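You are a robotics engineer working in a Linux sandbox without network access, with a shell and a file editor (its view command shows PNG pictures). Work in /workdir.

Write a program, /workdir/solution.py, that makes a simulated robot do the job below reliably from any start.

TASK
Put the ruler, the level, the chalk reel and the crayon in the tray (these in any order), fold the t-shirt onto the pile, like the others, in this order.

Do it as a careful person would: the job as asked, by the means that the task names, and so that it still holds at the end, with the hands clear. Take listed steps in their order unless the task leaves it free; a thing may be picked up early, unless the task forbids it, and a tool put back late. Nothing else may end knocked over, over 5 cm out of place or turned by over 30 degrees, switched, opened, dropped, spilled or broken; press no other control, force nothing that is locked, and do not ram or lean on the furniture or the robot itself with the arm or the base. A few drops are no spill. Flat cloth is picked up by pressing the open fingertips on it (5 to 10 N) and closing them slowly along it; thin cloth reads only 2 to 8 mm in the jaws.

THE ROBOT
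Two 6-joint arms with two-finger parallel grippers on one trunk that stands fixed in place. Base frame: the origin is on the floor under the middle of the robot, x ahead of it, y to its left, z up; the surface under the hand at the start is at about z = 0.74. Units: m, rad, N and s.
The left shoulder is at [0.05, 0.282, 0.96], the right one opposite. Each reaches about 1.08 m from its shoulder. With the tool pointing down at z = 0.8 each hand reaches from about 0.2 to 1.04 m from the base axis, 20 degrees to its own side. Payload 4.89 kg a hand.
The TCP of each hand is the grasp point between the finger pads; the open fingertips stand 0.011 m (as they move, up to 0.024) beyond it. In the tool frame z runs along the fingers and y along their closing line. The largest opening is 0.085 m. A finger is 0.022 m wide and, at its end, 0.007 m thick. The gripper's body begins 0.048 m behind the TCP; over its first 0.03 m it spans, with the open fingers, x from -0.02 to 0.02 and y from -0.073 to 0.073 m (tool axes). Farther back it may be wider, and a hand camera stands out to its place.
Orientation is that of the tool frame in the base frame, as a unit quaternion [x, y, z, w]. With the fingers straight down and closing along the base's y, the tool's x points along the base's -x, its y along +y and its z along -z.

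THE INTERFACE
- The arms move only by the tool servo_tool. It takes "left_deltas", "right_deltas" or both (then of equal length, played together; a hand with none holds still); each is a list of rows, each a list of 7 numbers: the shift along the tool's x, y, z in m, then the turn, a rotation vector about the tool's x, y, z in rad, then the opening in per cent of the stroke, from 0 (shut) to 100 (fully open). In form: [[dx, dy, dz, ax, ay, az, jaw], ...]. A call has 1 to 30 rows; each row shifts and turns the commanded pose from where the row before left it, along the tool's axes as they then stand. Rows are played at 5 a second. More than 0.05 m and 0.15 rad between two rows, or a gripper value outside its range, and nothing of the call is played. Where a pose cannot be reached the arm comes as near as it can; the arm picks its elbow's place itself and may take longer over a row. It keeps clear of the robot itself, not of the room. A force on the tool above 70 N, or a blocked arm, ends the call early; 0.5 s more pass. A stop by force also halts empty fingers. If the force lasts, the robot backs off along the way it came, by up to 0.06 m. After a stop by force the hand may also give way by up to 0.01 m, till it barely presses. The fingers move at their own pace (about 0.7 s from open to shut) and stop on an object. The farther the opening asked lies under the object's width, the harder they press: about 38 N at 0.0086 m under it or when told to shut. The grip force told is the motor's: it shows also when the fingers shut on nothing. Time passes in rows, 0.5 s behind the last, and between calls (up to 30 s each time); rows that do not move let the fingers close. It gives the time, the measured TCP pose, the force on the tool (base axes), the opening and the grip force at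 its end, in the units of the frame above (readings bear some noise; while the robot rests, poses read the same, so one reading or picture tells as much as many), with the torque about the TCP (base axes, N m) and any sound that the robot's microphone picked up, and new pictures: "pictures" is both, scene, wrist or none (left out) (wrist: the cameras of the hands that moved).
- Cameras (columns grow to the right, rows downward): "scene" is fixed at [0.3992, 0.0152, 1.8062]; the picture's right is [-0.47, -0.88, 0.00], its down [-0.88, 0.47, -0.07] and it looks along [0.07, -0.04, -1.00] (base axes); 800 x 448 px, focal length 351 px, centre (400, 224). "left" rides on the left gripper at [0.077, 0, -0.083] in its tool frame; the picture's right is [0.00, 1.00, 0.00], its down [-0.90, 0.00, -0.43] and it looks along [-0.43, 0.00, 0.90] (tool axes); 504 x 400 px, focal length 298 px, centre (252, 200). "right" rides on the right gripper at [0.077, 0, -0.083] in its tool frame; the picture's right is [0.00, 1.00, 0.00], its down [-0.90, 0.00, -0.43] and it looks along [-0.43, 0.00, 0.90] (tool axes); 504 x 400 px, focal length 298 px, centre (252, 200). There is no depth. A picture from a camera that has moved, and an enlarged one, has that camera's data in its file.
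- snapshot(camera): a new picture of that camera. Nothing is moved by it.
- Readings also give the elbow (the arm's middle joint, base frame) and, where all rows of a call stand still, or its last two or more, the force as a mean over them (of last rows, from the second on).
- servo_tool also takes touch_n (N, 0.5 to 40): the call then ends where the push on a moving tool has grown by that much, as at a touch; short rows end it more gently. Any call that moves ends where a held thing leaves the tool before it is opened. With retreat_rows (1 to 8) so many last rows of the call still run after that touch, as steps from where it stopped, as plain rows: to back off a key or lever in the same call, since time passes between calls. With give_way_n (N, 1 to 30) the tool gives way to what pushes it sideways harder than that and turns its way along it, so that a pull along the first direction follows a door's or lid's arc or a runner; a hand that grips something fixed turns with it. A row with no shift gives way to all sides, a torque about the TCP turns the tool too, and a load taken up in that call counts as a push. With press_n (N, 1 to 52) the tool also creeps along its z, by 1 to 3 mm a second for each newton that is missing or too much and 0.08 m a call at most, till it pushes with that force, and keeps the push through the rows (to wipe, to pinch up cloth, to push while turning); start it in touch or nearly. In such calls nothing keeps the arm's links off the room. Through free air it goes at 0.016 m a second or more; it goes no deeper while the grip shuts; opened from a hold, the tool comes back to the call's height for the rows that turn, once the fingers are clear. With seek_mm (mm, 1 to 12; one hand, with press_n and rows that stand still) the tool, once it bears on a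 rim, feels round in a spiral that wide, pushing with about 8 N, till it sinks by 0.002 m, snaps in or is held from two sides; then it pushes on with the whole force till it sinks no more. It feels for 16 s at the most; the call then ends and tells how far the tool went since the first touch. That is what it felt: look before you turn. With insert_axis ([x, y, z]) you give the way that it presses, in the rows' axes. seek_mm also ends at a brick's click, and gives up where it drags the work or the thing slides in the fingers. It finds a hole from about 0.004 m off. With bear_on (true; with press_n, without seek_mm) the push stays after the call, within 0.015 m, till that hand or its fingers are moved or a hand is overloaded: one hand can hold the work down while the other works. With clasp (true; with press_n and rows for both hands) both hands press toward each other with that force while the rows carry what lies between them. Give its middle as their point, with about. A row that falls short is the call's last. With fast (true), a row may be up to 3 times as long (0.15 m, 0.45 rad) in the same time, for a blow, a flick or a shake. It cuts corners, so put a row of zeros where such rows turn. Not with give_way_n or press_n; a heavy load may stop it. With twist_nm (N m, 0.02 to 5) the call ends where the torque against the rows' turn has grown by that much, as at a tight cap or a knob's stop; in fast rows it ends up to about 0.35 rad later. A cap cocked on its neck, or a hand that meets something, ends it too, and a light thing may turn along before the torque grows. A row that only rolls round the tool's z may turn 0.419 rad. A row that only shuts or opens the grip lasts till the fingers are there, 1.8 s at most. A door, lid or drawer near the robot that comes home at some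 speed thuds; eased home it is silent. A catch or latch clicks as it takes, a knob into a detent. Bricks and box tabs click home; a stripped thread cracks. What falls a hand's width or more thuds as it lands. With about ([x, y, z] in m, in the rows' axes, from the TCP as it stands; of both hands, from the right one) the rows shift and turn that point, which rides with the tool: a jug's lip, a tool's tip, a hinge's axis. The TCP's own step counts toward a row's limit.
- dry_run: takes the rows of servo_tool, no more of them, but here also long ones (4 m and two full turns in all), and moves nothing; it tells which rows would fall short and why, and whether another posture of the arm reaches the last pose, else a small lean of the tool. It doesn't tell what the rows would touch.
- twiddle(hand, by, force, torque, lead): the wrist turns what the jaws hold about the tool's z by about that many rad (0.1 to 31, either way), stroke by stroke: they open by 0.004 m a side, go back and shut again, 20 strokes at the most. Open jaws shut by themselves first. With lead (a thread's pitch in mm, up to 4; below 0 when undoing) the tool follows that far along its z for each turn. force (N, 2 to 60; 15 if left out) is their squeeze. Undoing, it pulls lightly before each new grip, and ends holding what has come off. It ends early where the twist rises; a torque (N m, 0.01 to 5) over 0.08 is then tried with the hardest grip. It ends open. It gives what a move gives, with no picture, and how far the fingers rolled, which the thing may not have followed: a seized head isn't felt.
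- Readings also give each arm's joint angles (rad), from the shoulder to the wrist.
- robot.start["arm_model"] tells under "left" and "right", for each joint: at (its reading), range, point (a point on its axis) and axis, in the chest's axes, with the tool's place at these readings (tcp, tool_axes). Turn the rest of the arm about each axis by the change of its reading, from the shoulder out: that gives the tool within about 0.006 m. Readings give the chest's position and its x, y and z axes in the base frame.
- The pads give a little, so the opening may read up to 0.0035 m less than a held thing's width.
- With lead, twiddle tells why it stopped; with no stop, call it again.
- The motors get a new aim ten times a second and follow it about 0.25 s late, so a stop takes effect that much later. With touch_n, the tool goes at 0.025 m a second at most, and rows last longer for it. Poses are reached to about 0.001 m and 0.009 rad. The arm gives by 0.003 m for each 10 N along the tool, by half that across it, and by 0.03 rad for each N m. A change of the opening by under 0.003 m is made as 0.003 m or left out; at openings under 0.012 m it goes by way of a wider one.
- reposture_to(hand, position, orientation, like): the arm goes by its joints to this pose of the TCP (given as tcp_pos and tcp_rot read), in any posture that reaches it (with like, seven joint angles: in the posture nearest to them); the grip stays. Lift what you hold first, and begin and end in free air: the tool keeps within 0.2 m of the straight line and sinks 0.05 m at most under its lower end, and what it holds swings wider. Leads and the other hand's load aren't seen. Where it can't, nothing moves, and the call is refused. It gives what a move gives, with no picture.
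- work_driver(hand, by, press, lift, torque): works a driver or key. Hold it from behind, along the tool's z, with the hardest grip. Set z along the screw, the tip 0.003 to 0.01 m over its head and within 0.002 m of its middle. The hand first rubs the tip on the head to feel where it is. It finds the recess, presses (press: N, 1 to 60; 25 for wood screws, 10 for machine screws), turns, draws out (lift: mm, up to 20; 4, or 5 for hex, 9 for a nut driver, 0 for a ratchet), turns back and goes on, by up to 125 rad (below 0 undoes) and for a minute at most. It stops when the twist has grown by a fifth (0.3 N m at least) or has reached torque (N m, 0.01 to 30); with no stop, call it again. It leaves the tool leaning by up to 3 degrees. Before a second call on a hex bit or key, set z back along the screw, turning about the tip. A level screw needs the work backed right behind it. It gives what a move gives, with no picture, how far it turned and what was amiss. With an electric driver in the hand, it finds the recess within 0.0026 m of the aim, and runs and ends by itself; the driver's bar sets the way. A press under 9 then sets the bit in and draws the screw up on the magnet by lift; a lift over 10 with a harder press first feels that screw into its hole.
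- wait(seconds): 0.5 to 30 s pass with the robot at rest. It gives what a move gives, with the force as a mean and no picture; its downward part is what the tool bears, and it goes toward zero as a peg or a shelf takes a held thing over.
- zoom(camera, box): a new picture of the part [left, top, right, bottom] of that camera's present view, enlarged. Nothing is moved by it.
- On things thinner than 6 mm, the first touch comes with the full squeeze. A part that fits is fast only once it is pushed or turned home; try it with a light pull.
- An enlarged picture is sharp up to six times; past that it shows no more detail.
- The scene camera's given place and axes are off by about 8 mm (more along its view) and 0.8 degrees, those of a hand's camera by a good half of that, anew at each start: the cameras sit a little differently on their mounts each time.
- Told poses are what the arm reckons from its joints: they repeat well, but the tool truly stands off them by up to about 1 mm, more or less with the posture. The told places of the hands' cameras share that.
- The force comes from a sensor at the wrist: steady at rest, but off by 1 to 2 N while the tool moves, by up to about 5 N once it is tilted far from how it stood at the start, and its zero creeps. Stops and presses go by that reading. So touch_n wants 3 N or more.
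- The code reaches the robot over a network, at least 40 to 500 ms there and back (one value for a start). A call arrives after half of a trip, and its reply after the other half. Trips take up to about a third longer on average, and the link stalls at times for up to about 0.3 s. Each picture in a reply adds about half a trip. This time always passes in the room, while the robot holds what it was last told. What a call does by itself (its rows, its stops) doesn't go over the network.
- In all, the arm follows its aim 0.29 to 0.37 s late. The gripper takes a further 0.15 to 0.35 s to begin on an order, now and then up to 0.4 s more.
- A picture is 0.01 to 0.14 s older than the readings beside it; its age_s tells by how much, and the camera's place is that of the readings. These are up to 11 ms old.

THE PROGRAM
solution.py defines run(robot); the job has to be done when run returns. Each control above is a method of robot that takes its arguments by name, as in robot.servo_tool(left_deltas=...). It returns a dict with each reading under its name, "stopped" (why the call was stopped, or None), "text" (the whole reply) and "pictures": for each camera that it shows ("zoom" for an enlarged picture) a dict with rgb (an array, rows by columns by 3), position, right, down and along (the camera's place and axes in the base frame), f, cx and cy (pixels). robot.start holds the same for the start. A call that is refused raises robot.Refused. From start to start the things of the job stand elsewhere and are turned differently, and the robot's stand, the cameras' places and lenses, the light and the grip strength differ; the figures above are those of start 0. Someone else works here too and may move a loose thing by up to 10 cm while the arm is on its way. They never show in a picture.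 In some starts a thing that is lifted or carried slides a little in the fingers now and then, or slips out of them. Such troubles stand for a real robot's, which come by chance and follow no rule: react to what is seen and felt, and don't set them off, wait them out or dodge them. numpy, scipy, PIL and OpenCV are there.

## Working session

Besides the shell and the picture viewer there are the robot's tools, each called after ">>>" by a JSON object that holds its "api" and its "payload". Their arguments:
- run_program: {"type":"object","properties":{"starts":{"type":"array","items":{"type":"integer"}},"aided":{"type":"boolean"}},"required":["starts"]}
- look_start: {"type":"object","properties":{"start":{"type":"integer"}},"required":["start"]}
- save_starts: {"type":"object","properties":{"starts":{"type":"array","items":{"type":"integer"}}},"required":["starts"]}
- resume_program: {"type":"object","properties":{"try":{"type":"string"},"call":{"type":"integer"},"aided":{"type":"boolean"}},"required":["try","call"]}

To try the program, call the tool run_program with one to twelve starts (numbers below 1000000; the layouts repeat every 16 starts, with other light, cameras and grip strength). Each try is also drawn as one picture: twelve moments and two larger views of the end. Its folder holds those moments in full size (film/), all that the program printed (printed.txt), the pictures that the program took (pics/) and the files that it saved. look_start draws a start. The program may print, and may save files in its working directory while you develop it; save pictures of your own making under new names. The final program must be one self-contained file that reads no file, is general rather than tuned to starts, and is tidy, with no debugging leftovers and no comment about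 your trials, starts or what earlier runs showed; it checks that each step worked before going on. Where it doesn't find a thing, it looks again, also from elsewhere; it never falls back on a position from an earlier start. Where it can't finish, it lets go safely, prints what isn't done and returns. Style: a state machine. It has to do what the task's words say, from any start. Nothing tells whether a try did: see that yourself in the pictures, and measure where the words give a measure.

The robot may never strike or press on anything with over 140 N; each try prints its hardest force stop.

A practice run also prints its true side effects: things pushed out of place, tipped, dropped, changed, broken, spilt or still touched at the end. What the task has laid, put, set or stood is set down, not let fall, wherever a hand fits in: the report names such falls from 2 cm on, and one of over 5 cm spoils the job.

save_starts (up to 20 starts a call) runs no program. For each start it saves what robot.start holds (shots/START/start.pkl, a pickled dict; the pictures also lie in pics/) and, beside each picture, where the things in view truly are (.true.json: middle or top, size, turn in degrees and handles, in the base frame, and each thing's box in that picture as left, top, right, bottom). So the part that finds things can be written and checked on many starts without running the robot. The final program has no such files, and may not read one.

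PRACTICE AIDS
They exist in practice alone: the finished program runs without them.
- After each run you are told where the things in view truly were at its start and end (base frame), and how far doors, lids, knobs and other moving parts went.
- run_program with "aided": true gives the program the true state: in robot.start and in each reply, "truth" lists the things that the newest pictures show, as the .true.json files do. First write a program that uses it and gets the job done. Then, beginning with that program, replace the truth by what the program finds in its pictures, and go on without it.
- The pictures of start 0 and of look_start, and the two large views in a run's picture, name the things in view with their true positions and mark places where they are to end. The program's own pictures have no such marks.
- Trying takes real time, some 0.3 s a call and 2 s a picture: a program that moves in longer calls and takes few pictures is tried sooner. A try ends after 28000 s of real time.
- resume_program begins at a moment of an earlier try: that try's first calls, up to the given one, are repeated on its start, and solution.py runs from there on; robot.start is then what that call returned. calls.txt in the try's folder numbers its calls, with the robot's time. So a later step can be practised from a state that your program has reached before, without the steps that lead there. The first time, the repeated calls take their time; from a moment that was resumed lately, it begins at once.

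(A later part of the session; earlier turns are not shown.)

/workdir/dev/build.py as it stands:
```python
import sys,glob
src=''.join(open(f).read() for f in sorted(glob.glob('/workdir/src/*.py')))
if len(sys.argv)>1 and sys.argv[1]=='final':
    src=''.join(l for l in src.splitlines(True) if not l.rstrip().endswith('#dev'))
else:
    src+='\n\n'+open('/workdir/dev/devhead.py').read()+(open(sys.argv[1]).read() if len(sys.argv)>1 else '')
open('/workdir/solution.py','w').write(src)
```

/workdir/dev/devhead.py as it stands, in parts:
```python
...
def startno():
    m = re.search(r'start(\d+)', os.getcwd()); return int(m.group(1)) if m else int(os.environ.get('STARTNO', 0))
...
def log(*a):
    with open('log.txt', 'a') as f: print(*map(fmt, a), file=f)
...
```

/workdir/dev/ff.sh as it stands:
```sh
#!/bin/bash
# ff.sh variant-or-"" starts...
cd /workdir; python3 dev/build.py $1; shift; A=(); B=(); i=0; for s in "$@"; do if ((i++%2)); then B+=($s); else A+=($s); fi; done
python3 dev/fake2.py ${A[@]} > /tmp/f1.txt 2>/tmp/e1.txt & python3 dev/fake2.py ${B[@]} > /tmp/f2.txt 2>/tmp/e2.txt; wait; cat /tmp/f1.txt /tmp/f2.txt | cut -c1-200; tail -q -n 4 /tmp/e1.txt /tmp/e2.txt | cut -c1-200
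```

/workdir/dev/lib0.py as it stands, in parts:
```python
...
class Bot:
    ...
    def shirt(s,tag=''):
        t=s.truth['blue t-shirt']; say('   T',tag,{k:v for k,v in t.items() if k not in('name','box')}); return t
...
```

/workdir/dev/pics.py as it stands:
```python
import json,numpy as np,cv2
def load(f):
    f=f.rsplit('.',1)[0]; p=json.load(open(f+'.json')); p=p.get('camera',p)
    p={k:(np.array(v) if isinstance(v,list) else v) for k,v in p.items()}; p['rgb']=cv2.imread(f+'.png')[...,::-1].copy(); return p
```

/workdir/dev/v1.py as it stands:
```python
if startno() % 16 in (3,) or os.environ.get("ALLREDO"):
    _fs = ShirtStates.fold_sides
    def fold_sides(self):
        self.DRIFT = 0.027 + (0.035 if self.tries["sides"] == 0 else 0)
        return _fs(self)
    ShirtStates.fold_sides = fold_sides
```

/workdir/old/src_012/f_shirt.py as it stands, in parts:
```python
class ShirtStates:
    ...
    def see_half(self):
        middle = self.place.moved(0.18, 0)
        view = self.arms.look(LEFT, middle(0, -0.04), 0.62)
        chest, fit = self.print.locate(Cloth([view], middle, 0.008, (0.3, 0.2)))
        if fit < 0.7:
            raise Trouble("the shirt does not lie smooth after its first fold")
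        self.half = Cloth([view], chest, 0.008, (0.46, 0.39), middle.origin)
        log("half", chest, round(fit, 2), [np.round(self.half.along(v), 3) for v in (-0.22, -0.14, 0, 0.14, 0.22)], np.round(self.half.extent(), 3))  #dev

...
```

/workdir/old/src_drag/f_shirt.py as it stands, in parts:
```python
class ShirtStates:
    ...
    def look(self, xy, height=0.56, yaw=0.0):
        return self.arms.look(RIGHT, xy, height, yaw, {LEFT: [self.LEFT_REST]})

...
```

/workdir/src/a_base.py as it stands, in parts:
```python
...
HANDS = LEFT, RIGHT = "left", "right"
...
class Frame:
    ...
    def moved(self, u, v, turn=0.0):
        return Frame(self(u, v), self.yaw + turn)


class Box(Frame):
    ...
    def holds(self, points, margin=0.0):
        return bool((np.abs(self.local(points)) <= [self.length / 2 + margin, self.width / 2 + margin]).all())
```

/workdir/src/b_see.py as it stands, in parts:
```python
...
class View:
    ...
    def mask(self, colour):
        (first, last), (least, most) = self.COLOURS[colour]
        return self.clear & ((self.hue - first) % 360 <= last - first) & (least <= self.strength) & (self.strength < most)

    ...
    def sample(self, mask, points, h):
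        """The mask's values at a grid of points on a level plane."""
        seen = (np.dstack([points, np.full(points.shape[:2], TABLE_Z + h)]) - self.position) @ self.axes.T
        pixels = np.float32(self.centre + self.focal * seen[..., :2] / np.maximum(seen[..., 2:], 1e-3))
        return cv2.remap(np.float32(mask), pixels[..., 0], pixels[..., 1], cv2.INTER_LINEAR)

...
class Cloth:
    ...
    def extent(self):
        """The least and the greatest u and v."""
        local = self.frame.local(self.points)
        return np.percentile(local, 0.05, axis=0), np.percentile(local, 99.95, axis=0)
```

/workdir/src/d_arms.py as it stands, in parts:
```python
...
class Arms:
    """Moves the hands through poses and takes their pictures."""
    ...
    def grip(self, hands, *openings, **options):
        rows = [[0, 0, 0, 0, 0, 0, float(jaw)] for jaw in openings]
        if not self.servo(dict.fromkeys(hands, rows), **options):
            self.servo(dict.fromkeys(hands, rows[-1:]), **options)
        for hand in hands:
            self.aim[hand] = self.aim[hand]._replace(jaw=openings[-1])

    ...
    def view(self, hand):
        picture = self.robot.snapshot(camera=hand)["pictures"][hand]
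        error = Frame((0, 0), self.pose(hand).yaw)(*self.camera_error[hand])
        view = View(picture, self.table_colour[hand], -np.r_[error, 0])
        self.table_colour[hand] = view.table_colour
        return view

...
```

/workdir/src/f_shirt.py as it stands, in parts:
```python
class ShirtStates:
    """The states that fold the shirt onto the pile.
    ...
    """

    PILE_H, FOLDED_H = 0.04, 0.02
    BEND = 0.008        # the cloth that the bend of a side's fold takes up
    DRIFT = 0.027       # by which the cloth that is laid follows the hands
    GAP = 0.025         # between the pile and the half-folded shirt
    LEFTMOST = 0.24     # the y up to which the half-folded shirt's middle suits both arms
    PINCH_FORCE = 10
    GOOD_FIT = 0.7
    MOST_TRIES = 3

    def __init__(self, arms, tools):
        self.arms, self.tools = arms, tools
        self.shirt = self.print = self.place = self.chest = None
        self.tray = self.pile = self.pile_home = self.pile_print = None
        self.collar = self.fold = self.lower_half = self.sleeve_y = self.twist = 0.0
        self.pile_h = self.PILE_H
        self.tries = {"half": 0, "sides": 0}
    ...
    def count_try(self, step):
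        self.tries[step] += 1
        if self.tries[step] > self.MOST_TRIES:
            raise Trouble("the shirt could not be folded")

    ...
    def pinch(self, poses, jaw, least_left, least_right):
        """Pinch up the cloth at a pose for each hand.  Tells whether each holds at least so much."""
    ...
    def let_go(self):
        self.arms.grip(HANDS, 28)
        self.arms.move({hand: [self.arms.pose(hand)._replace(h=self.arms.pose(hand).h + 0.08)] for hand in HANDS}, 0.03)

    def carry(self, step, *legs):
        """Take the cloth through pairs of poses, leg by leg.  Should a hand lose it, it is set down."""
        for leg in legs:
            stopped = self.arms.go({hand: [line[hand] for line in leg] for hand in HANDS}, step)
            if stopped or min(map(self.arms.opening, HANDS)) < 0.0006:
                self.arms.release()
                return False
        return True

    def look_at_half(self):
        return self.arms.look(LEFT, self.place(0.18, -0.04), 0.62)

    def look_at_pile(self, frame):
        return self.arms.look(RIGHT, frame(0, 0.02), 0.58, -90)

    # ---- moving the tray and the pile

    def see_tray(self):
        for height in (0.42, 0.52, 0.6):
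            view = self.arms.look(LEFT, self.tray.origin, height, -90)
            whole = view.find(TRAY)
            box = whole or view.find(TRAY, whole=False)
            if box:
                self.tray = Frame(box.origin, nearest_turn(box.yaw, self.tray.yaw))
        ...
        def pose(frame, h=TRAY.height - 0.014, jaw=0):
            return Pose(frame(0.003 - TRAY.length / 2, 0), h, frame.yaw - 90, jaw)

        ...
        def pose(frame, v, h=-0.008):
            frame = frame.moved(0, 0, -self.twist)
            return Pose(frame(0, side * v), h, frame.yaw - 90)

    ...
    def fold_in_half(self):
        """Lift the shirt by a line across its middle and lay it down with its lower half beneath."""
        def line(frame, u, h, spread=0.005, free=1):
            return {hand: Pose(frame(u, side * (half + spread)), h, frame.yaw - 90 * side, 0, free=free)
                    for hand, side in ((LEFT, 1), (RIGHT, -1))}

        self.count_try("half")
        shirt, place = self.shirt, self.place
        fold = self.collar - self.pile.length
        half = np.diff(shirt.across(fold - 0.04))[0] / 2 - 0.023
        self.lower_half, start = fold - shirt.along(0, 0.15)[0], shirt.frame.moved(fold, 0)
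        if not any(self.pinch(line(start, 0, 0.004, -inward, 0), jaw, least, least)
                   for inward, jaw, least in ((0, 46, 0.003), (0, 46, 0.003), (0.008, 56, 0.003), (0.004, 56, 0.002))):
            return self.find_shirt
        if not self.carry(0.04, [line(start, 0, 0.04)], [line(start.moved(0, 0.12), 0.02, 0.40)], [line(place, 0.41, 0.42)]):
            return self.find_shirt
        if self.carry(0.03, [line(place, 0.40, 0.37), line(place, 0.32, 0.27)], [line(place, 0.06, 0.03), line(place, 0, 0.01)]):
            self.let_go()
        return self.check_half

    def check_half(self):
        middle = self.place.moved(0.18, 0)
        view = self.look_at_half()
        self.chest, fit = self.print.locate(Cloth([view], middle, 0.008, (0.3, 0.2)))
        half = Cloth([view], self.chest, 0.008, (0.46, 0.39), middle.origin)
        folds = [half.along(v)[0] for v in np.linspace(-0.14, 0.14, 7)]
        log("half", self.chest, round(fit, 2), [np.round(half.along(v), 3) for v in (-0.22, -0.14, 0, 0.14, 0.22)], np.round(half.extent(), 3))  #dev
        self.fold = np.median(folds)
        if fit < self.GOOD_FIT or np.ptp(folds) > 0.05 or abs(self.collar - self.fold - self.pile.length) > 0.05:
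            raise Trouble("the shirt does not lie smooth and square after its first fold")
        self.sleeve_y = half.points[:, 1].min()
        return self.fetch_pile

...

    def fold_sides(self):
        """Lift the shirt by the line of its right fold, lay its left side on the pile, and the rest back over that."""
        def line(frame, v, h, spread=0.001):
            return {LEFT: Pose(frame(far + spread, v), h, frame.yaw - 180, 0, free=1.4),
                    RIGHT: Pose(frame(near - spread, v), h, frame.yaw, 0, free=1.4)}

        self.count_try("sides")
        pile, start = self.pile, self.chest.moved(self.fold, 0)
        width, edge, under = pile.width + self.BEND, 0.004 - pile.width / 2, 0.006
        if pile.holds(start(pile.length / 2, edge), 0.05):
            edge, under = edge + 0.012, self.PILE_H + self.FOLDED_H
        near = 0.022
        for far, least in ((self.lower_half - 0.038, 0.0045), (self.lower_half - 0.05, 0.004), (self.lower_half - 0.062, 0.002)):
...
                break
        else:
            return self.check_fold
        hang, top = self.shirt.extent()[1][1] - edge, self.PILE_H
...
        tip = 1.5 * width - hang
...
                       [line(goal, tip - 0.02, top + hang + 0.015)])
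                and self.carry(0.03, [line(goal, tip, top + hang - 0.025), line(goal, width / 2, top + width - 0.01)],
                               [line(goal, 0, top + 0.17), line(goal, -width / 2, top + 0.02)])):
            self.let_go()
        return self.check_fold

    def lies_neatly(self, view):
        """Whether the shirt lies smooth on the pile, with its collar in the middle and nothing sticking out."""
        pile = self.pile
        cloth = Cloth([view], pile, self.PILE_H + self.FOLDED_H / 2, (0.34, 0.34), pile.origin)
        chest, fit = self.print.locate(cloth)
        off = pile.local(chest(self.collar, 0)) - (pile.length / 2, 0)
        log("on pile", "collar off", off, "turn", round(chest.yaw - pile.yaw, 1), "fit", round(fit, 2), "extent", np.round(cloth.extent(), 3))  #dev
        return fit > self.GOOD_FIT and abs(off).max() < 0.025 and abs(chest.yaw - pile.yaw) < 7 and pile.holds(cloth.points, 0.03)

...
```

View /workdir/v/b.png

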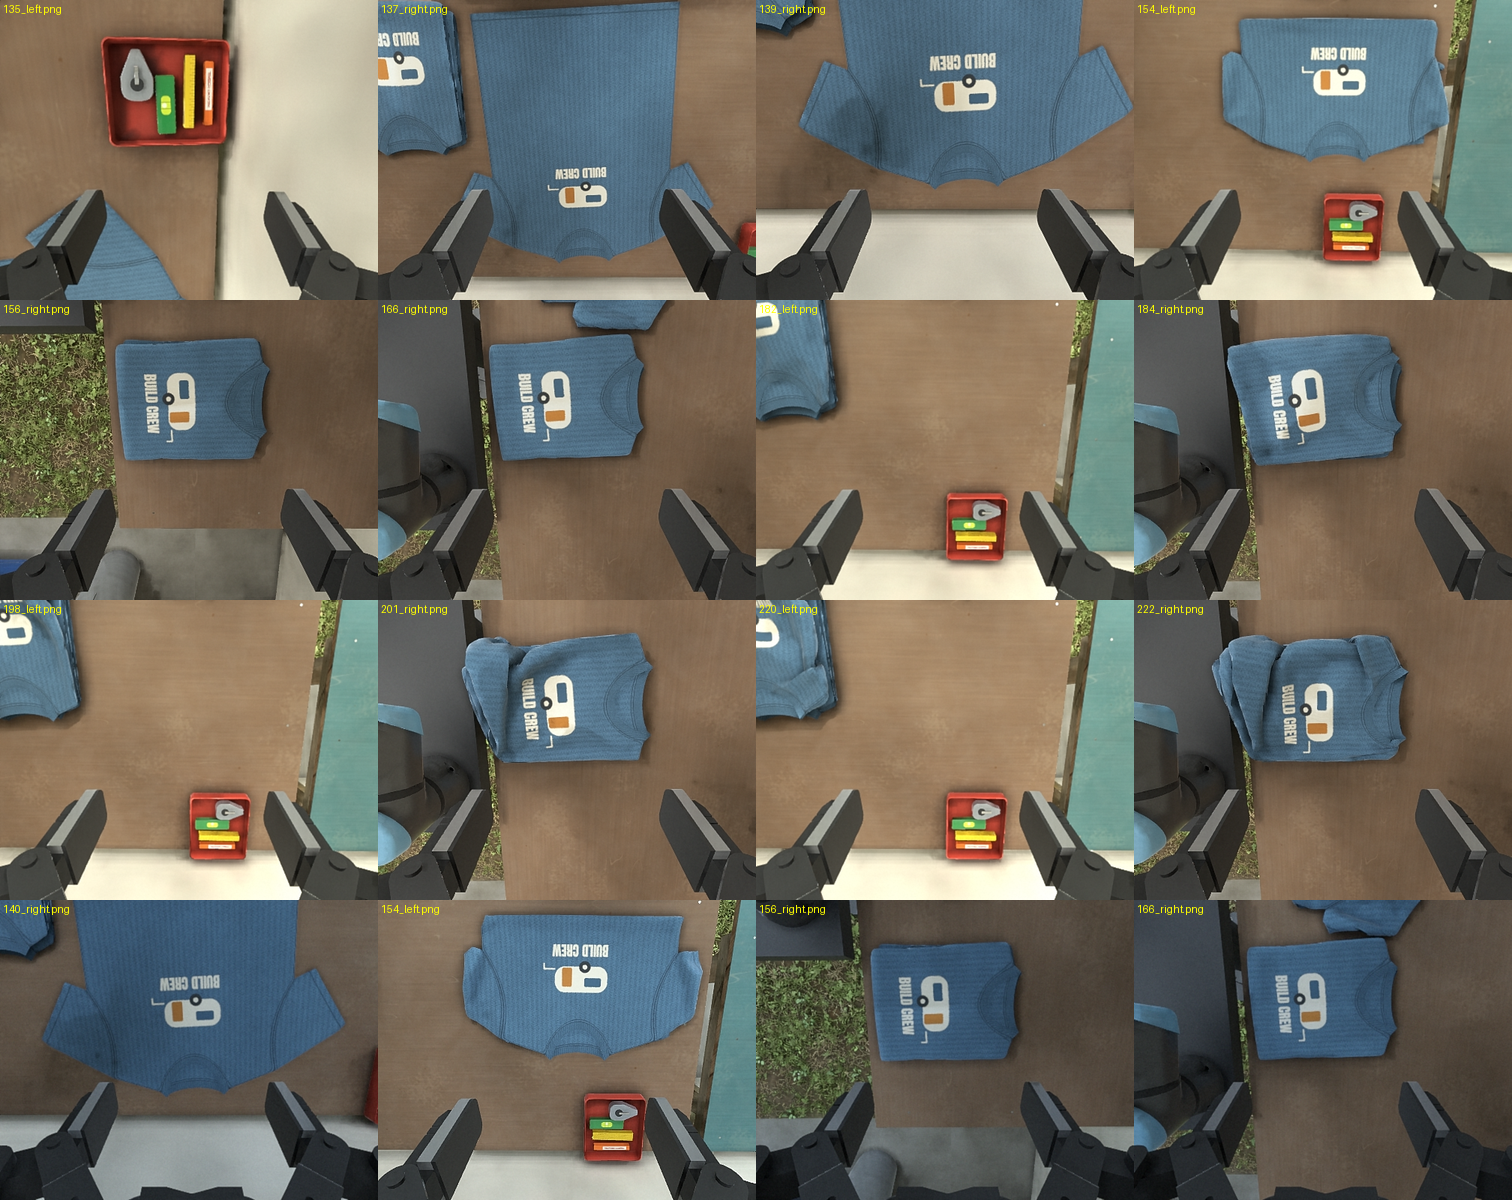

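```bash
cd /workdir && for d in runs/017_*; do awk '/== fold_sides/{f=1} /== check_fold/{f=0} f' $d/log.txt | grep -o "o=[0-9.-]*" | sed 's/o=//' | paste -sd' ' | cut -d' ' -f5- | cut -c1-150; done; python3 - <<'EOF'
p='src/f_shirt.py'; s=open(p).read()
print(s[s.index("    def carry("):s.index("    # ---- moving the tray")])
print(s[s.index("    def fold_sides("):s.index("    def lies_neatly")])
EOF
```

```text
0.0072 0.004 0.024 0.024 0.024 0.024 0.0508 0.0508 0.0512 0.0516 0.0068 0.0064 0.0064 0.006 0.0064 0.006 0.0064 0.006 0.0064 0.006 0.0232 0.024 0.0232
0.0083 0.0068 0.0083 0.005 0.0079 0.005 0.0076 0.005 0.0076 0.005 0.0241 0.023 0.0241 0.023
0.0068 0.0075 0.0068 0.0065 0.006 0.0065 0.006 0.0065 0.006 0.0068 0.0239 0.0237 0.0239 0.0237
0.0053 0.008 0.0053 0.0071 0.0053 0.0071 0.0048 0.0071 0.0048 0.0071 0.0239 0.0239 0.0239 0.0239
0.008 0.008 0.0075 0.0075 0.0073 0.0075 0.0067 0.0075 0.0067 0.0075 0.024 0.0235 0.024 0.0235
0.0081 0.0072 0.0075 0.0072 0.0072 0.0072 0.0067 0.0072 0.0067 0.0072 0.0241 0.0241 0.0241 0.0241
0.0084 0.0071 0.008 0.0069 0.008 0.0069 0.0076 0.0069 0.0076 0.0069 0.0237 0.0239 0.0237 0.0239
0.0075 0.0065 0.0067 0.006 0.0065 0.006 0.006 0.006 0.0065 0.006 0.0232 0.024 0.0232 0.024
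0.0064 0.0067 0.0064 0.0061 0.0064 0.0061 0.0061 0.0061 0.0061 0.0061 0.024 0.024 0.024 0.024
0.0073 0.0068 0.0068 0.0048 0.0064 0.0048 0.0064 0.0048 0.0064 0.0053 0.0244 0.0244 0.0244 0.0244
0.0076 0.0064 0.0076 0.0044 0.0072 0.0044 0.0072 0.0044 0.0072 0.0044 0.024 0.0236 0.024 0.0236
0.0065 0.0065 0.0065 0.006 0.0065 0.006 0.006 0.006 0.0065 0.006 0.0239 0.0239 0.0244 0.0239
    def carry(self, step, *legs):
        """Take the cloth through pairs of poses, leg by leg.  Should a hand lose it, it is set down."""
        for leg in legs:
            stopped = self.arms.go({hand: [line[hand] for line in leg] for hand in HANDS}, step)
            if stopped or min(map(self.arms.opening, HANDS)) < 0.0006:
                self.arms.release()
                return False
        return True

    def look_at_half(self):
        return self.arms.look(LEFT, self.place(0.18, -0.04), 0.62)

    def look_at_pile(self, frame):
        return self.arms.look(RIGHT, frame(0, 0.02), 0.58, -90)


    def fold_sides(self):
        """Lift the shirt by the line of its right fold, lay its left side on the pile, and the rest back over that."""
        def line(frame, v, h, spread=0.001):
            return {LEFT: Pose(frame(far + spread, v), h, frame.yaw - 180, 0, free=1.4),
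                    RIGHT: Pose(frame(near - spread, v), h, frame.yaw, 0, free=1.4)}

        self.count_try("sides")
        pile, start = self.pile, self.chest.moved(self.fold, 0)
        width, edge, under = pile.width + self.BEND, 0.004 - pile.width / 2, 0.006
        if pile.holds(start(pile.length / 2, edge), 0.05):
            edge, under = edge + 0.012, self.PILE_H + self.FOLDED_H
        near = 0.022
        for far, least in ((self.lower_half - 0.038, 0.0045), (self.lower_half - 0.05, 0.004), (self.lower_half - 0.062, 0.002)):
            if self.pinch(line(start, edge, under, 0), 60, least, least - 0.001):
                break
        else:
            return self.check_fold
        hang, top = self.shirt.extent()[1][1] - edge, self.PILE_H
        goal = pile.moved((self.fold - self.collar) / 2 + 0.006, self.DRIFT)
        tip = 1.5 * width - hang
        if (self.carry(0.04, [line(start, edge, under + 0.045)], [line(start, edge + (0.10 if under > 0.01 else -0.10), under + hang - 0.045)],
                       [line(goal, tip - 0.02, top + hang + 0.015)])
                and self.carry(0.03, [line(goal, tip, top + hang - 0.025), line(goal, width / 2, top + width - 0.01)],
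                               [line(goal, 0, top + 0.17), line(goal, -width / 2, top + 0.02)])):
            self.let_go()
        return self.check_fold
```

```bash
cd /workdir && python3 - <<'EOF'
p='src/f_shirt.py'; s=open(p).read()
def rep(a,b,n=1):
    global s
    assert s.count(a)==n,(a,s.count(a)); s=s.replace(a,b)
rep("def carry(self, step, *legs):","def carry(self, step, *legs, least=0.0006):")
rep("min(map(self.arms.opening, HANDS)) < 0.0006:","min(map(self.arms.opening, HANDS)) < least:")
rep('''    def look_at_half(self):
        return self.arms.look(LEFT, self.place(0.18, -0.04), 0.62)

''','')
rep('''        view = self.look_at_half()
        self.chest, fit''','''        view = self.arms.look(LEFT, middle(0, -0.04), 0.62)
        self.chest, fit''')
rep('''        view = self.look_at_half()
        grid = self.place(np.linspace(0.03, 0.3, 28)[:, None], np.linspace(-0.2, 0.15, 36)[None, :])
        if view.sample(view.mask("blue"), grid, 0).mean() > 0.2:
            return self.check_half
''','''        """Go on if the shirt lies neatly, or else take it up from the pile and lay it anew."""
''')
old=s[s.index("        self.count_try(\"sides\")"):s.index("    def lies_neatly")]
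new='''        self.count_try("sides")
        pile, start = self.pile, self.chest.moved(self.fold, 0)
        width, edge, top, near = pile.width + self.BEND, 0.004 - pile.width / 2, self.PILE_H, 0.022
        if pile.holds(start(pile.length / 2, edge), 0.05):  # it is taken up from the pile again
            edge, under, aside, look_again = edge + 0.012, top + self.FOLDED_H, 0.10, self.check_fold
        else:
            under, aside, look_again = 0.006, -0.10, self.check_half
        for inward, least in (0.038, 0.0045), (0.05, 0.004), (0.062, 0.004):
            far = self.lower_half - inward
            if self.pinch(line(start, edge, under, 0), 60, least, least - 0.001):
                break
        else:
            return look_again
        hang = self.shirt.extent()[1][1] - edge
        goal, tip = pile.moved((self.fold - self.collar) / 2 + 0.006, self.DRIFT), 1.5 * width - hang
        if not (self.carry(0.04, [line(start, edge, under + 0.045)], least=0.003)
                and self.carry(0.04, [line(start, edge + aside, under + hang - 0.045)],
                               [line(goal, tip - 0.02, top + hang + 0.015)])):
            return look_again
        if self.carry(0.03, [line(goal, tip, top + hang - 0.025), line(goal, width / 2, top + width - 0.01)],
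                      [line(goal, 0, top + 0.17), line(goal, -width / 2, top + 0.02)]):
            self.let_go()
        return self.check_fold

'''
s=s.replace(old,new)
rep('''    GOOD_FIT = 0.7
    MOST_TRIES = 3''','''    GOOD_FIT = 0.7
    MOST_TRIES = 4''')
open(p,'w').write(s)
EOF
dev/ff.sh "" 3 10; dev/ff.sh dev/v1.py 3 19; cat > dev/v2.py <<'EOF'
# injected faults, by start number
S = startno(); DONE = set()
def once(key):
    if key in DONE: return False
    DONE.add(key); log("!! inject", key); return True
def lose(arms, hand, jaw):
    arms.grip([hand], jaw); arms.grip([hand], 0)
_go = Arms.go
def go(self, ways, step=0.045, **o):
    import inspect
    names = [f.function for f in inspect.stack()[1:4]]
    r = _go(self, ways, step, **o)
    if names[0] == 'carry':
        h = self.pose(RIGHT).h
        if S == 26 and 'fold_sides' in names and h < 0.07 and once('sides low'): lose(self, LEFT, 25)
        if S == 18 and 'fold_sides' in names and h < 0.07 and once('sides low'): lose(self, RIGHT, 60)
        if S == 22 and 'fold_sides' in names and h > 0.3 and once('sides high'): lose(self, LEFT, 25)
    return r
Arms.go = go
_servo = Arms.servo
def servo(self, rows, **o):
    import inspect
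    names = [f.function for f in inspect.stack()[1:4]]
    if S == 30 and 'carry' in names and len(rows[LEFT]) > 6 and once('refused %d %s' % (len(rows[LEFT]) // 4, names[-1])):
        _servo(self, {h: r[:len(r) // 2] for h, r in rows.items()}, **o)
        rows = {h: [[1, 0, 0, 0, 0, 0, 0]] for h in rows}
    return _servo(self, rows, **o)
Arms.servo = servo
EOF
python3 dev/build.py dev/v2.py
```

```text
start 3
Done.
  time 287 calls 112 lean 44 pile off [-0.     0.002] shirt [ 0.007 -0.007] ['table 1.032 0.534 place <0.330,0.240 1.2d>']
start 10
Done.
  time 283 calls 113 lean 39 pile off [-0.     0.002] shirt [ 0.008 -0.008] ['table 0.98 0.534 place <0.330,0.240 1.0d>']
start 3
Done.
  time 315 calls 123 lean 41 pile off [-0.     0.002] shirt [ 0.006 -0.018] ['table 1.032 0.534 place <0.330,0.240 1.2d>']
start 19
Done.
  time 315 calls 123 lean 41 pile off [-0.     0.002] shirt [ 0.006 -0.018] ['table 1.032 0.534 place <0.330,0.240 1.2d>']
```

>>> {"api": "run_program", "payload": {"starts": [26,18,22,30]}}

```text
start 26: the program ran to its end; ended at 422 s after 191 calls; force stops 0; side effects: none; picture: runs/019_start26/film.png
truly, at the start (base frame, m): ruler middle [0.29, 0.237, 0.752], turned 5.0 degrees; tray top [0.52, 0.218, 0.744], turned 96.0 degrees; level middle [0.338, 0.323, 0.749], turned 122.0 degrees; chalk reel middle [0.346, 0.163, 0.755], turned 23.0 degrees; crayon middle [0.362, 0.016, 0.748], turned 28.0 degrees; blue t-shirt middle [0.585, -0.269, 0.742], its own corners (two of the hem, then the upper outer ends) [[0.205, -0.04, 0.742], [0.232, -0.537, 0.742], [0.786, -0.621, 0.741], [0.748, 0.102, 0.742]], the middle of its top edge [0.898, -0.252, 0.742], 100% lying open; tray middle [0.52, 0.218, 0.76],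 turned -84.0 degrees
truly, at the end (base frame, m): ruler middle [0.561, 0.222, 0.756], turned -86.0 degrees; tray top [0.523, 0.217, 0.744], turned 95.0 degrees; level middle [0.521, 0.198, 0.753], turned 96.0 degrees; chalk reel middle [0.469, 0.242, 0.759], turned -84.0 degrees; crayon middle [0.597, 0.225, 0.752], turned -85.0 degrees; blue t-shirt middle [0.37, -0.727, 0.792], its own corners (two of the hem, then the upper outer ends) [[0.49, -0.71, 0.781], [0.494, -0.799, 0.783], [0.407, -0.696, 0.793], [0.431, -0.75, 0.78]], the middle of its top edge [0.558, -0.746, 0.781], 31% lying open; folded blue t-shirt middle [0.388, -0.719, 0.769], turned -90.0 degrees; folded blue t-shirt middle [0.406, -0.719, 0.749], turned -91.0 degrees; tray middle [0.523, 0.217, 0.76], turned -85.0 degrees
Done.

start 18: the program ran to its end; ended at 392 s after 167 calls; force stops 0; side effects: none; picture: runs/019_start18/film.png
truly, at the start (base frame, m): ruler middle [0.289, 0.176, 0.752], turned -32.0 degrees; tray top [0.504, 0.078, 0.744], turned 93.0 degrees; level middle [0.316, 0.071, 0.749], turned 5.0 degrees; chalk reel middle [0.259, -0.038, 0.755], turned 20.0 degrees; crayon middle [0.368, 0.333, 0.748], turned -54.0 degrees; blue t-shirt middle [0.585, -0.319, 0.742], its own corners (two of the hem, then the upper outer ends) [[0.205, -0.09, 0.742], [0.231, -0.587, 0.742], [0.786, -0.671, 0.741], [0.748, 0.052, 0.742]], the middle of its top edge [0.898, -0.303, 0.742], 100% lying open; tray middle [0.504, 0.078, 0.76], turned -87.0 degrees
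truly, at the end (base frame, m): ruler middle [0.541, 0.081, 0.756], turned -88.0 degrees; tray top [0.505, 0.079, 0.744], turned 93.0 degrees; level middle [0.5, 0.06, 0.753], turned -87.0 degrees; chalk reel middle [0.452, 0.106, 0.759], turned -87.0 degrees; crayon middle [0.576, 0.082, 0.752], turned -88.0 degrees; blue t-shirt middle [0.367, -0.769, 0.792], its own corners (two of the hem, then the upper outer ends) [[0.495, -0.758, 0.781], [0.506, -0.859, 0.781], [0.433, -0.748, 0.791], [0.398, -0.823, 0.78]], the middle of its top edge [0.553, -0.761, 0.781], 30% lying open; folded blue t-shirt middle [0.392, -0.77, 0.769], turned -90.0 degrees; folded blue t-shirt middle [0.409, -0.77, 0.749], turned -92.0 degrees
Done.

start 22: the program ran to its end; ended at 288 s after 129 calls; force stops 0; side effects: shirt pile was pushed out of place; picture: runs/019_start22/film.png
truly, at the start (base frame, m): ruler middle [0.309, 0.245, 0.748], turned 177.0 degrees; tray top [0.567, 0.231, 0.744], turned 91.0 degrees; level middle [0.362, 0.354, 0.749], turned 104.0 degrees; chalk reel middle [0.383, 0.164, 0.755], turned -20.0 degrees; crayon middle [0.275, 0.047, 0.748], turned -6.0 degrees; blue t-shirt middle [0.585, -0.219, 0.742], its own corners (two of the hem, then the upper outer ends) [[0.205, 0.01, 0.742], [0.231, -0.487, 0.742], [0.786, -0.571, 0.741], [0.748, 0.152, 0.742]], the middle of its top edge [0.898, -0.203, 0.742], 100% lying open; tray middle [0.567, 0.231, 0.76], turned -89.0 degrees
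truly, at the end (base frame, m): ruler middle [0.914, 0.343, 0.752], turned 89.0 degrees; tray top [0.882, 0.343, 0.744], turned 90.0 degrees; level middle [0.874, 0.325, 0.753], turned 90.0 degrees; chalk reel middle [0.831, 0.373, 0.759], turned -90.0 degrees; crayon middle [0.953, 0.344, 0.752], turned -91.0 degrees; blue t-shirt middle [0.363, 0.012, 0.782], its own corners (two of the hem, then the upper outer ends) [[0.381, 0.006, 0.741], [0.427, -0.015, 0.741], [0.346, -0.031, 0.769], [0.336, 0.079, 0.741]], the middle of its top edge [0.392, 0.026, 0.761], 10% lying open
Stopped: no cloth is in view
Not done: the t-shirt is not folded neatly on the pile; the tray is not back in its place; the pile is not back in its place

start 30: the program ran to its end; ended at 338 s after 160 calls; force stops 0; side effects: none; picture: runs/019_start30/film.png
truly, at the start (base frame, m): ruler middle [0.41, 0.235, 0.748], turned 153.0 degrees; tray top [0.515, 0.053, 0.744], turned 95.0 degrees; level middle [0.318, 0.119, 0.749], turned -8.0 degrees; chalk reel middle [0.324, 0.011, 0.755], turned 3.0 degrees; crayon middle [0.305, -0.103, 0.748], turned 10.0 degrees; blue t-shirt middle [0.635, -0.369, 0.742], its own corners (two of the hem, then the upper outer ends) [[0.255, -0.14, 0.742], [0.281, -0.637, 0.742], [0.836, -0.721, 0.741], [0.798, 0.002, 0.742]], the middle of its top edge [0.948, -0.353, 0.742], 100% lying open; tray middle [0.515, 0.053, 0.76], turned -85.0 degrees
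truly, at the end (base frame, m): ruler middle [0.55, 0.057, 0.752], turned 94.0 degrees; tray top [0.519, 0.054, 0.744], turned 96.0 degrees; level middle [0.512, 0.034, 0.753], turned -85.0 degrees; chalk reel middle [0.465, 0.077, 0.759], turned -83.0 degrees; crayon middle [0.591, 0.061, 0.752], turned -84.0 degrees; blue t-shirt middle [0.423, -0.823, 0.79], its own corners (two of the hem, then the upper outer ends) [[0.566, -0.783, 0.781], [0.574, -0.861, 0.781], [0.476, -0.79, 0.792], [0.464, -0.863, 0.78]], the middle of its top edge [0.604, -0.828, 0.781], 29% lying open; folded blue t-shirt middle [0.445, -0.82, 0.769], turned -89.0 degrees; folded blue t-shirt middle [0.459, -0.818, 0.749], turned -90.0 degrees
Done.
```

```bash
cd /workdir; for d in runs/019_*; do echo "$d"; echo "   pinches: $(grep press_n $d/log.txt | awk 'NR%2==0' | grep -o 'o=[0-9.-]*' | sed 's/o=//' | paste -sd' ')"; grep -h "^on pile\|inject\|^half\|^== fold" $d/log.txt | cut -c1-170 | sed 's/^/   /'; done; python3 dev/packet.py 019 -3
```

```text
runs/019_start18
   pinches: 0.0041 0.0054 0.0071 0.0061 0.0071 0.0075
   == fold_in_half
   half <0.328,0.242 0.9d> 1.0 [[-0.011, 0.289] [-0.011, 0.317] [-0.015, 0.331] [-0.011, 0.319] [-0.009, 0.297]] [[-0.014, -0.302], [0.346, 0.246]]
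   == fold_sides
   !! inject sides low
   half <0.328,0.220 0.9d> 1.0 [[0.067, 0.249] [-0.013, 0.299] [-0.015, 0.329] [-0.013, 0.319] [-0.011, 0.297]] [[-0.014, -0.268], [0.344, 0.26]]
   == fold_sides
   on pile collar off [-0.0007, 0.0198] turn 2.5 fit 0.98 extent [[-0.188, -0.15], [0.178, 0.152]]
   on pile collar off [-0.0007, 0.0198] turn 2.5 fit 0.97 extent [[-0.188, -0.15], [0.178, 0.152]]
runs/019_start22
   pinches: 0.0063 0.0076 0.0071 0.0048
   == fold_in_half
   half <0.324,0.241 -0.1d> 1.01 [[-0.011, 0.303] [-0.013, 0.323] [-0.015, 0.331] [-0.015, 0.319] [-0.015, 0.291]] [[-0.014, -0.308], [0.348, 0.308]]
   == fold_sides
   !! inject sides high
runs/019_start26
   pinches: 0.0044 0.0044 0.0072 0.0068 0.0104 0.0084 0.0072 0.0084
   == fold_in_half
   half <0.328,0.242 0.9d> 1.0 [[-0.011, 0.293] [-0.013, 0.323] [-0.013, 0.333] [-0.009, 0.323] [-0.007, 0.303]] [[-0.014, -0.304], [0.348, 0.29]]
   == fold_sides
   !! inject sides low
   half <0.326,0.217 -0.6d> 0.99 [[0.073, 0.251] [-0.007, 0.301] [-0.013, 0.333] [-0.013, 0.321] [-0.011, 0.301]] [[-0.013, -0.254], [0.346, 0.304]]
   == fold_sides
   on pile collar off [0.0099, 0.025] turn 1.5 fit 0.98 extent [[-0.206, -0.15], [0.186, 0.152]]
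   == fold_sides
   on pile collar off [0.0099, -0.0183] turn -2.5 fit 0.98 extent [[-0.2, -0.162], [0.19, 0.15]]
   on pile collar off [0.0094, -0.0236] turn -3.5 fit 0.98 extent [[-0.196, -0.162], [0.191, 0.148]]
runs/019_start30
   pinches: 0.0037 0.0047 0.0077 0.0081
   == fold_in_half
   !! inject refused 2 carry
   !! inject refused 3 carry
   !! inject refused 1 carry
   half <0.330,0.182 1.2d> 0.98 [[-0.007, 0.299] [-0.011, 0.309] [-0.013, 0.321] [-0.009, 0.313] [-0.009, 0.301]] [[-0.01, -0.302], [0.336, 0.244]]
   == fold_sides
   on pile collar off [0.0027, -0.006] turn 0.0 fit 1.0 extent [[-0.19, -0.146], [0.177, 0.148]]
   on pile collar off [0.0027, -0.006] turn 0.0 fit 0.99 extent [[-0.184, -0.146], [0.177, 0.148]]
```

View /workdir/v/a.png

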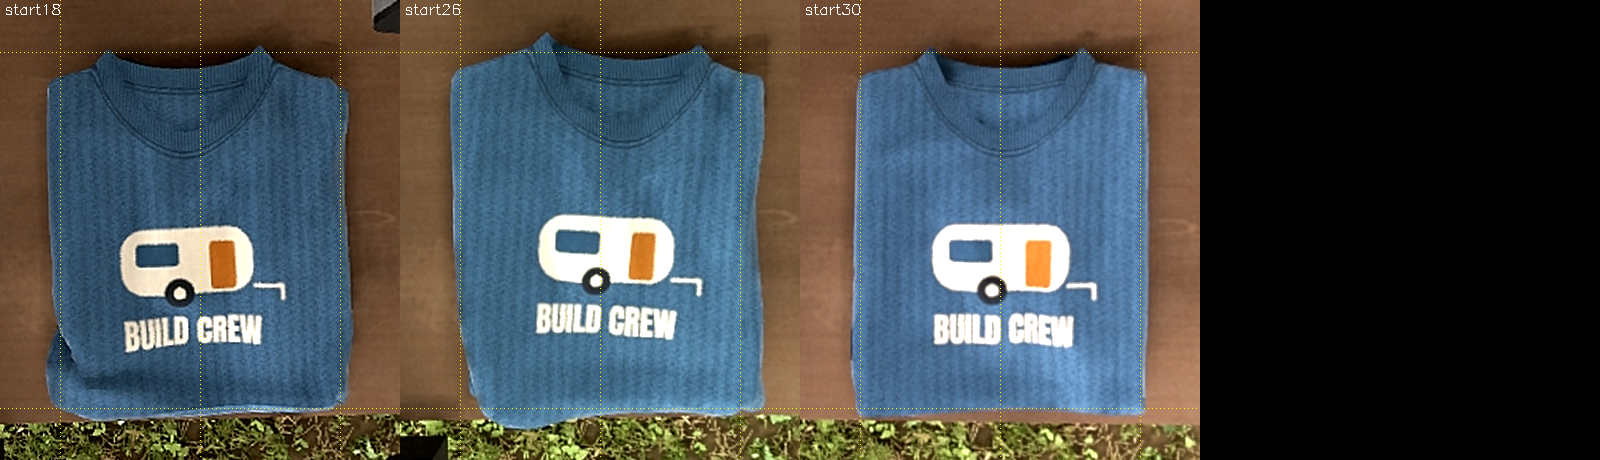

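```bash
cd /workdir && grep -h "^half\|^on pile\|^shirt" runs/018_start19/log.txt | cut -c1-170; python3 - <<'EOF'
p='src/f_shirt.py'; s=open(p).read()
def rep(a,b,n=1):
    global s
    assert s.count(a)==n,(a,s.count(a)); s=s.replace(a,b)
old=s[s.index("        self.count_try(\"sides\")"):s.index("        if self.carry(0.03, [line(goal, tip, top")]
new='''        self.count_try("sides")
        pile, start, top, near = self.pile, self.chest.moved(self.fold, 0), self.PILE_H, 0.022
        if pile.holds(start(pile.length / 2, 0), 0.05):  # it is taken up from the pile again
            inset, under, aside, look_again = 0.012, top + self.FOLDED_H, 0.10, self.check_fold
        else:
            inset, under, aside, look_again = 0.0, 0.006, -0.10, self.check_half
        width, edge = pile.width + self.BEND - inset, 0.004 + inset - pile.width / 2
        for inward, least in (0.038, 0.0045), (0.05, 0.004), (0.062, 0.004):
            far = self.lower_half - inward
            if (self.pinch(line(start, edge, under, 0), 60, least, least - 0.001)
                    and self.carry(0.04, [line(start, edge, under + 0.045)], least=0.003)):
                break
        else:
            return look_again
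        hang = self.shirt.extent()[1][1] - edge
        goal, tip = pile.moved((self.fold - self.collar) / 2 + 0.006, self.DRIFT + inset / 2), 1.5 * width - hang
        if not self.carry(0.04, [line(start, edge + aside, under + hang - 0.045)],
                          [line(goal, tip - 0.02, top + hang + 0.015)]):
            return look_again
'''
s=s.replace(old,new)
old=s[s.index("        if not any(self.pinch(line(start, 0, 0.004"):s.index("        if self.carry(0.03, [line(place, 0.40")]
new='''        for inward, jaw, least in (0, 46, 0.003), (0, 46, 0.003), (0.008, 56, 0.003), (0.004, 56, 0.002):
            if (self.pinch(line(start, 0, 0.004, -inward, 0), jaw, least, least)
                    and self.carry(0.04, [line(start, 0, 0.04, 0.005 - inward)], least=0.0015)):
                half -= inward
                break
        else:
            return self.find_shirt
        if not self.carry(0.04, [line(start.moved(0, 0.12), 0.02, 0.40)], [line(place, 0.41, 0.42)]):
            return self.find_shirt
'''
s=s.replace(old,new)
open(p,'w').write(s)
p='dev/v2.py'; s=open(p).read()
rep("        if S == 22 and 'fold_sides' in names and h > 0.3 and once('sides high'): lose(self, LEFT, 25)\n","        if S in (24, 27) and 'fold_in_half' in names and h < 0.06 and once('half low'): lose(self, RIGHT if S == 24 else LEFT, 40)\n")
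s+='''
if S in (19, 29):
    _fs = ShirtStates.fold_sides
    def fold_sides(self):
        self.DRIFT = 0.027 + ((0.035 if S == 19 else -0.03) if self.tries["sides"] == 0 else 0)
        return _fs(self)
    ShirtStates.fold_sides = fold_sides
'''
open(p,'w').write(s)
EOF
dev/ff.sh dev/v1.py 3 10; python3 dev/build.py dev/v2.py
```

```text
shirt <0.615,-0.267 3.1d> True [[-0.348, -0.372], [0.348, 0.372]]
shirt <0.615,-0.272 3.0d> True [[-0.348, -0.372], [0.348, 0.373]]
half <0.358,0.249 6.7d> 0.98 [[-0.009, 0.287] [-0.007, 0.319] [-0.013, 0.329] [-0.015, 0.315] [-0.015, 0.279]] [[-0.014, -0.3], [0.344, 0.278]]
on pile collar off [0.008, 0.0066] turn 2.0 fit 1.0 extent [[-0.182, -0.144], [0.19, 0.154]]
on pile collar off [0.0081, -0.002] turn 0.0 fit 1.01 extent [[-0.18, -0.146], [0.192, 0.15]]
start 3
Done.
  time 315 calls 123 lean 43 pile off [-0.     0.002] shirt [ 0.006 -0.006] ['table 1.032 0.534 place <0.330,0.240 1.2d>']
start 10
Done.
  time 283 calls 113 lean 39 pile off [-0.     0.002] shirt [ 0.008 -0.008] ['table 0.98 0.534 place <0.330,0.240 1.0d>']
```

>>> {"api": "run_program", "payload": {"starts": [26,18,24,27,19,29]}}

```text
start 26: the program ran to its end; ended at 386 s after 181 calls; force stops 0; side effects: shirt pile was pushed out of place; picture: runs/020_start26/film.png
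truly, at the start (base frame, m): ruler middle [0.29, 0.237, 0.752], turned 5.0 degrees; tray top [0.52, 0.218, 0.744], turned 96.0 degrees; level middle [0.338, 0.323, 0.749], turned 122.0 degrees; chalk reel middle [0.346, 0.163, 0.755], turned 23.0 degrees; crayon middle [0.362, 0.016, 0.748], turned 28.0 degrees; blue t-shirt middle [0.585, -0.269, 0.742], its own corners (two of the hem, then the upper outer ends) [[0.205, -0.04, 0.742], [0.232, -0.537, 0.742], [0.786, -0.621, 0.741], [0.748, 0.102, 0.742]], the middle of its top edge [0.898, -0.252, 0.742], 100% lying open; tray middle [0.52, 0.218, 0.76], turned -84.0 degrees
truly, at the end (base frame, m): ruler middle [0.919, 0.301, 0.756], turned -91.0 degrees; tray top [0.882, 0.296, 0.744], turned 90.0 degrees; level middle [0.878, 0.278, 0.753], turned 91.0 degrees; chalk reel middle [0.832, 0.326, 0.759], turned -89.0 degrees; crayon middle [0.953, 0.296, 0.752], turned -90.0 degrees; blue t-shirt middle [0.366, -0.238, 0.79], its own corners (two of the hem, then the upper outer ends) [[0.502, -0.151, 0.781], [0.495, -0.297, 0.793], [0.411, -0.188, 0.796], [0.408, -0.222, 0.78]], the middle of its top edge [0.551, -0.264, 0.781], 29% lying open
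Stopped: the shirt could not be folded
Not done: the t-shirt is not folded neatly on the pile; the tray is not back in its place; the pile is not back in its place

start 18: the program ran to its end; ended at 422 s after 185 calls; force stops 0; side effects: shirt pile was pushed out of place; picture: runs/020_start18/film.png
truly, at the start (base frame, m): ruler middle [0.289, 0.176, 0.752], turned -32.0 degrees; tray top [0.504, 0.078, 0.744], turned 93.0 degrees; level middle [0.316, 0.071, 0.749], turned 5.0 degrees; chalk reel middle [0.259, -0.038, 0.755], turned 20.0 degrees; crayon middle [0.368, 0.333, 0.748], turned -54.0 degrees; blue t-shirt middle [0.585, -0.319, 0.742], its own corners (two of the hem, then the upper outer ends) [[0.205, -0.09, 0.742], [0.231, -0.587, 0.742], [0.786, -0.671, 0.741], [0.748, 0.052, 0.742]], the middle of its top edge [0.898, -0.303, 0.742], 100% lying open; tray middle [0.504, 0.078, 0.76], turned -87.0 degrees
truly, at the end (base frame, m): ruler middle [0.916, 0.242, 0.756], turned -90.0 degrees; tray top [0.881, 0.238, 0.744], turned 90.0 degrees; level middle [0.876, 0.218, 0.753], turned -90.0 degrees; chalk reel middle [0.828, 0.268, 0.759], turned -90.0 degrees; crayon middle [0.952, 0.238, 0.752], turned -91.0 degrees; blue t-shirt middle [0.375, -0.224, 0.789], its own corners (two of the hem, then the upper outer ends) [[0.511, -0.148, 0.781], [0.508, -0.257, 0.783], [0.427, -0.155, 0.789], [0.418, -0.217, 0.78]], the middle of its top edge [0.561, -0.244, 0.781], 29% lying open
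Stopped: the shirt could not be folded
Not done: the t-shirt is not folded neatly on the pile; the tray is not back in its place; the pile is not back in its place

start 24: the program ran to its end; ended at 340 s after 160 calls; force stops 0; side effects: none; picture: runs/020_start24/film.png
truly, at the start (base frame, m): ruler middle [0.436, 0.398, 0.748], turned -172.0 degrees; tray top [0.619, 0.248, 0.744], turned 76.0 degrees; level middle [0.419, 0.254, 0.749], turned 151.0 degrees; chalk reel middle [0.341, 0.145, 0.755], turned -6.0 degrees; crayon middle [0.394, 0.058, 0.748], turned -21.0 degrees; blue t-shirt middle [0.685, -0.219, 0.742], its own corners (two of the hem, then the upper outer ends) [[0.305, 0.01, 0.742], [0.331, -0.487, 0.742], [0.886, -0.571, 0.741], [0.848, 0.152, 0.742]], the middle of its top edge [0.998, -0.203, 0.742], 100% lying open; tray middle [0.619, 0.248, 0.76], turned -104.0 degrees
truly, at the end (base frame, m): ruler middle [0.652, 0.242, 0.752], turned 74.0 degrees; tray top [0.62, 0.247, 0.744], turned 76.0 degrees; level middle [0.606, 0.231, 0.753], turned 75.0 degrees; chalk reel middle [0.577, 0.289, 0.759], turned -103.0 degrees; crayon middle [0.69, 0.233, 0.752], turned -104.0 degrees; blue t-shirt middle [0.478, -0.665, 0.79], its own corners (two of the hem, then the upper outer ends) [[0.616, -0.631, 0.788], [0.631, -0.719, 0.781], [0.541, -0.614, 0.789], [0.522, -0.718, 0.787]], the middle of its top edge [0.659, -0.677, 0.781], 29% lying open; folded blue t-shirt middle [0.489, -0.669, 0.769], turned -90.0 degrees; folded blue t-shirt middle [0.503, -0.669, 0.749], turned -91.0 degrees; tray middle [0.62, 0.247, 0.76], turned -104.0 degrees
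Done.

start 27: the program ran to its end; ended at 380 s after 166 calls; force stops 0; side effects: none; picture: runs/020_start27/film.png
truly, at the start (base frame, m): ruler middle [0.383, 0.271, 0.748], turned -114.0 degrees; tray top [0.532, 0.102, 0.744], turned 91.0 degrees; level middle [0.29, 0.077, 0.749], turned 10.0 degrees; chalk reel middle [0.248, 0.0, 0.755], turned -7.0 degrees; crayon middle [0.318, -0.094, 0.748], turned -15.0 degrees; blue t-shirt middle [0.585, -0.369, 0.742], its own corners (two of the hem, then the upper outer ends) [[0.205, -0.14, 0.742], [0.232, -0.637, 0.742], [0.786, -0.721, 0.741], [0.748, 0.002, 0.742]], the middle of its top edge [0.898, -0.352, 0.742], 100% lying open; tray middle [0.532, 0.102, 0.76], turned -89.0 degrees
truly, at the end (base frame, m): ruler middle [0.568, 0.104, 0.752], turned -90.0 degrees; tray top [0.535, 0.102, 0.744], turned 91.0 degrees; level middle [0.528, 0.085, 0.753], turned -88.0 degrees; chalk reel middle [0.483, 0.131, 0.759], turned -88.0 degrees; crayon middle [0.609, 0.104, 0.752], turned -89.0 degrees; blue t-shirt middle [0.378, -0.818, 0.789], its own corners (two of the hem, then the upper outer ends) [[0.518, -0.781, 0.781], [0.53, -0.873, 0.781], [0.439, -0.762, 0.789], [0.429, -0.867, 0.78]], the middle of its top edge [0.563, -0.828, 0.781], 29% lying open; folded blue t-shirt middle [0.387, -0.822, 0.769], turned -90.0 degrees; folded blue t-shirt middle [0.404, -0.82, 0.749], turned -90.0 degrees
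Done.

start 19: the program ran to its end; ended at 372 s after 160 calls; force stops 0; side effects: none; picture: runs/020_start19/film.png
truly, at the start (base frame, m): ruler middle [0.328, 0.239, 0.752], turned -9.0 degrees; tray top [0.545, 0.158, 0.744], turned 78.0 degrees; level middle [0.357, 0.342, 0.749], turned -110.0 degrees; chalk reel middle [0.338, 0.157, 0.755], turned -15.0 degrees; crayon middle [0.32, 0.093, 0.748], turned -6.0 degrees; blue t-shirt middle [0.635, -0.269, 0.742], its own corners (two of the hem, then the upper outer ends) [[0.255, -0.04, 0.742], [0.281, -0.537, 0.742], [0.836, -0.621, 0.741], [0.798, 0.102, 0.742]], the middle of its top edge [0.948, -0.253, 0.742], 100% lying open; tray middle [0.545, 0.158, 0.76], turned -102.0 degrees
truly, at the end (base frame, m): ruler middle [0.581, 0.15, 0.756], turned -102.0 degrees; tray top [0.546, 0.157, 0.744], turned 78.0 degrees; level middle [0.536, 0.139, 0.753], turned -101.0 degrees; chalk reel middle [0.5, 0.194, 0.759], turned -102.0 degrees; crayon middle [0.616, 0.142, 0.752], turned -102.0 degrees; blue t-shirt middle [0.431, -0.706, 0.79], its own corners (two of the hem, then the upper outer ends) [[0.572, -0.678, 0.787], [0.574, -0.746, 0.781], [0.499, -0.648, 0.789], [0.474, -0.761, 0.78]], the middle of its top edge [0.612, -0.713, 0.781], 28% lying open; folded blue t-shirt middle [0.442, -0.718, 0.769], turned -90.0 degrees; folded blue t-shirt middle [0.459, -0.718, 0.749], turned -91.0 degrees; tray middle [0.546, 0.157, 0.76], turned -102.0 degrees
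Done.

start 29: the program ran to its end; ended at 318 s after 149 calls; force stops 0; side effects: shirt pile was pushed out of place; picture: runs/020_start29/film.png
truly, at the start (base frame, m): ruler middle [0.415, 0.229, 0.748], turned 136.0 degrees; tray top [0.605, 0.157, 0.744], turned 110.0 degrees; level middle [0.368, 0.121, 0.749], turned -175.0 degrees; chalk reel middle [0.41, 0.05, 0.755], turned -10.0 degrees; crayon middle [0.371, -0.03, 0.748], turned -13.0 degrees; blue t-shirt middle [0.685, -0.319, 0.742], its own corners (two of the hem, then the upper outer ends) [[0.305, -0.09, 0.742], [0.331, -0.587, 0.742], [0.886, -0.671, 0.741], [0.848, 0.052, 0.742]], the middle of its top edge [0.998, -0.303, 0.742], 100% lying open; tray middle [0.605, 0.157, 0.76], turned -70.0 degrees
truly, at the end (base frame, m): ruler middle [0.915, 0.236, 0.752], turned 88.0 degrees; tray top [0.883, 0.236, 0.744], turned 90.0 degrees; level middle [0.874, 0.217, 0.753], turned 90.0 degrees; chalk reel middle [0.831, 0.266, 0.759], turned -89.0 degrees; crayon middle [0.954, 0.236, 0.752], turned -90.0 degrees; blue t-shirt middle [0.471, -0.252, 0.787], its own corners (two of the hem, then the upper outer ends) [[0.603, -0.198, 0.781], [0.615, -0.286, 0.781], [0.531, -0.189, 0.793], [0.519, -0.284, 0.78]], the middle of its top edge [0.655, -0.269, 0.781], 27% lying open
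Stopped: the shirt lies crumpled on the pile
Not done: the t-shirt is not folded neatly on the pile; the tray is not back in its place; the pile is not back in its place
```

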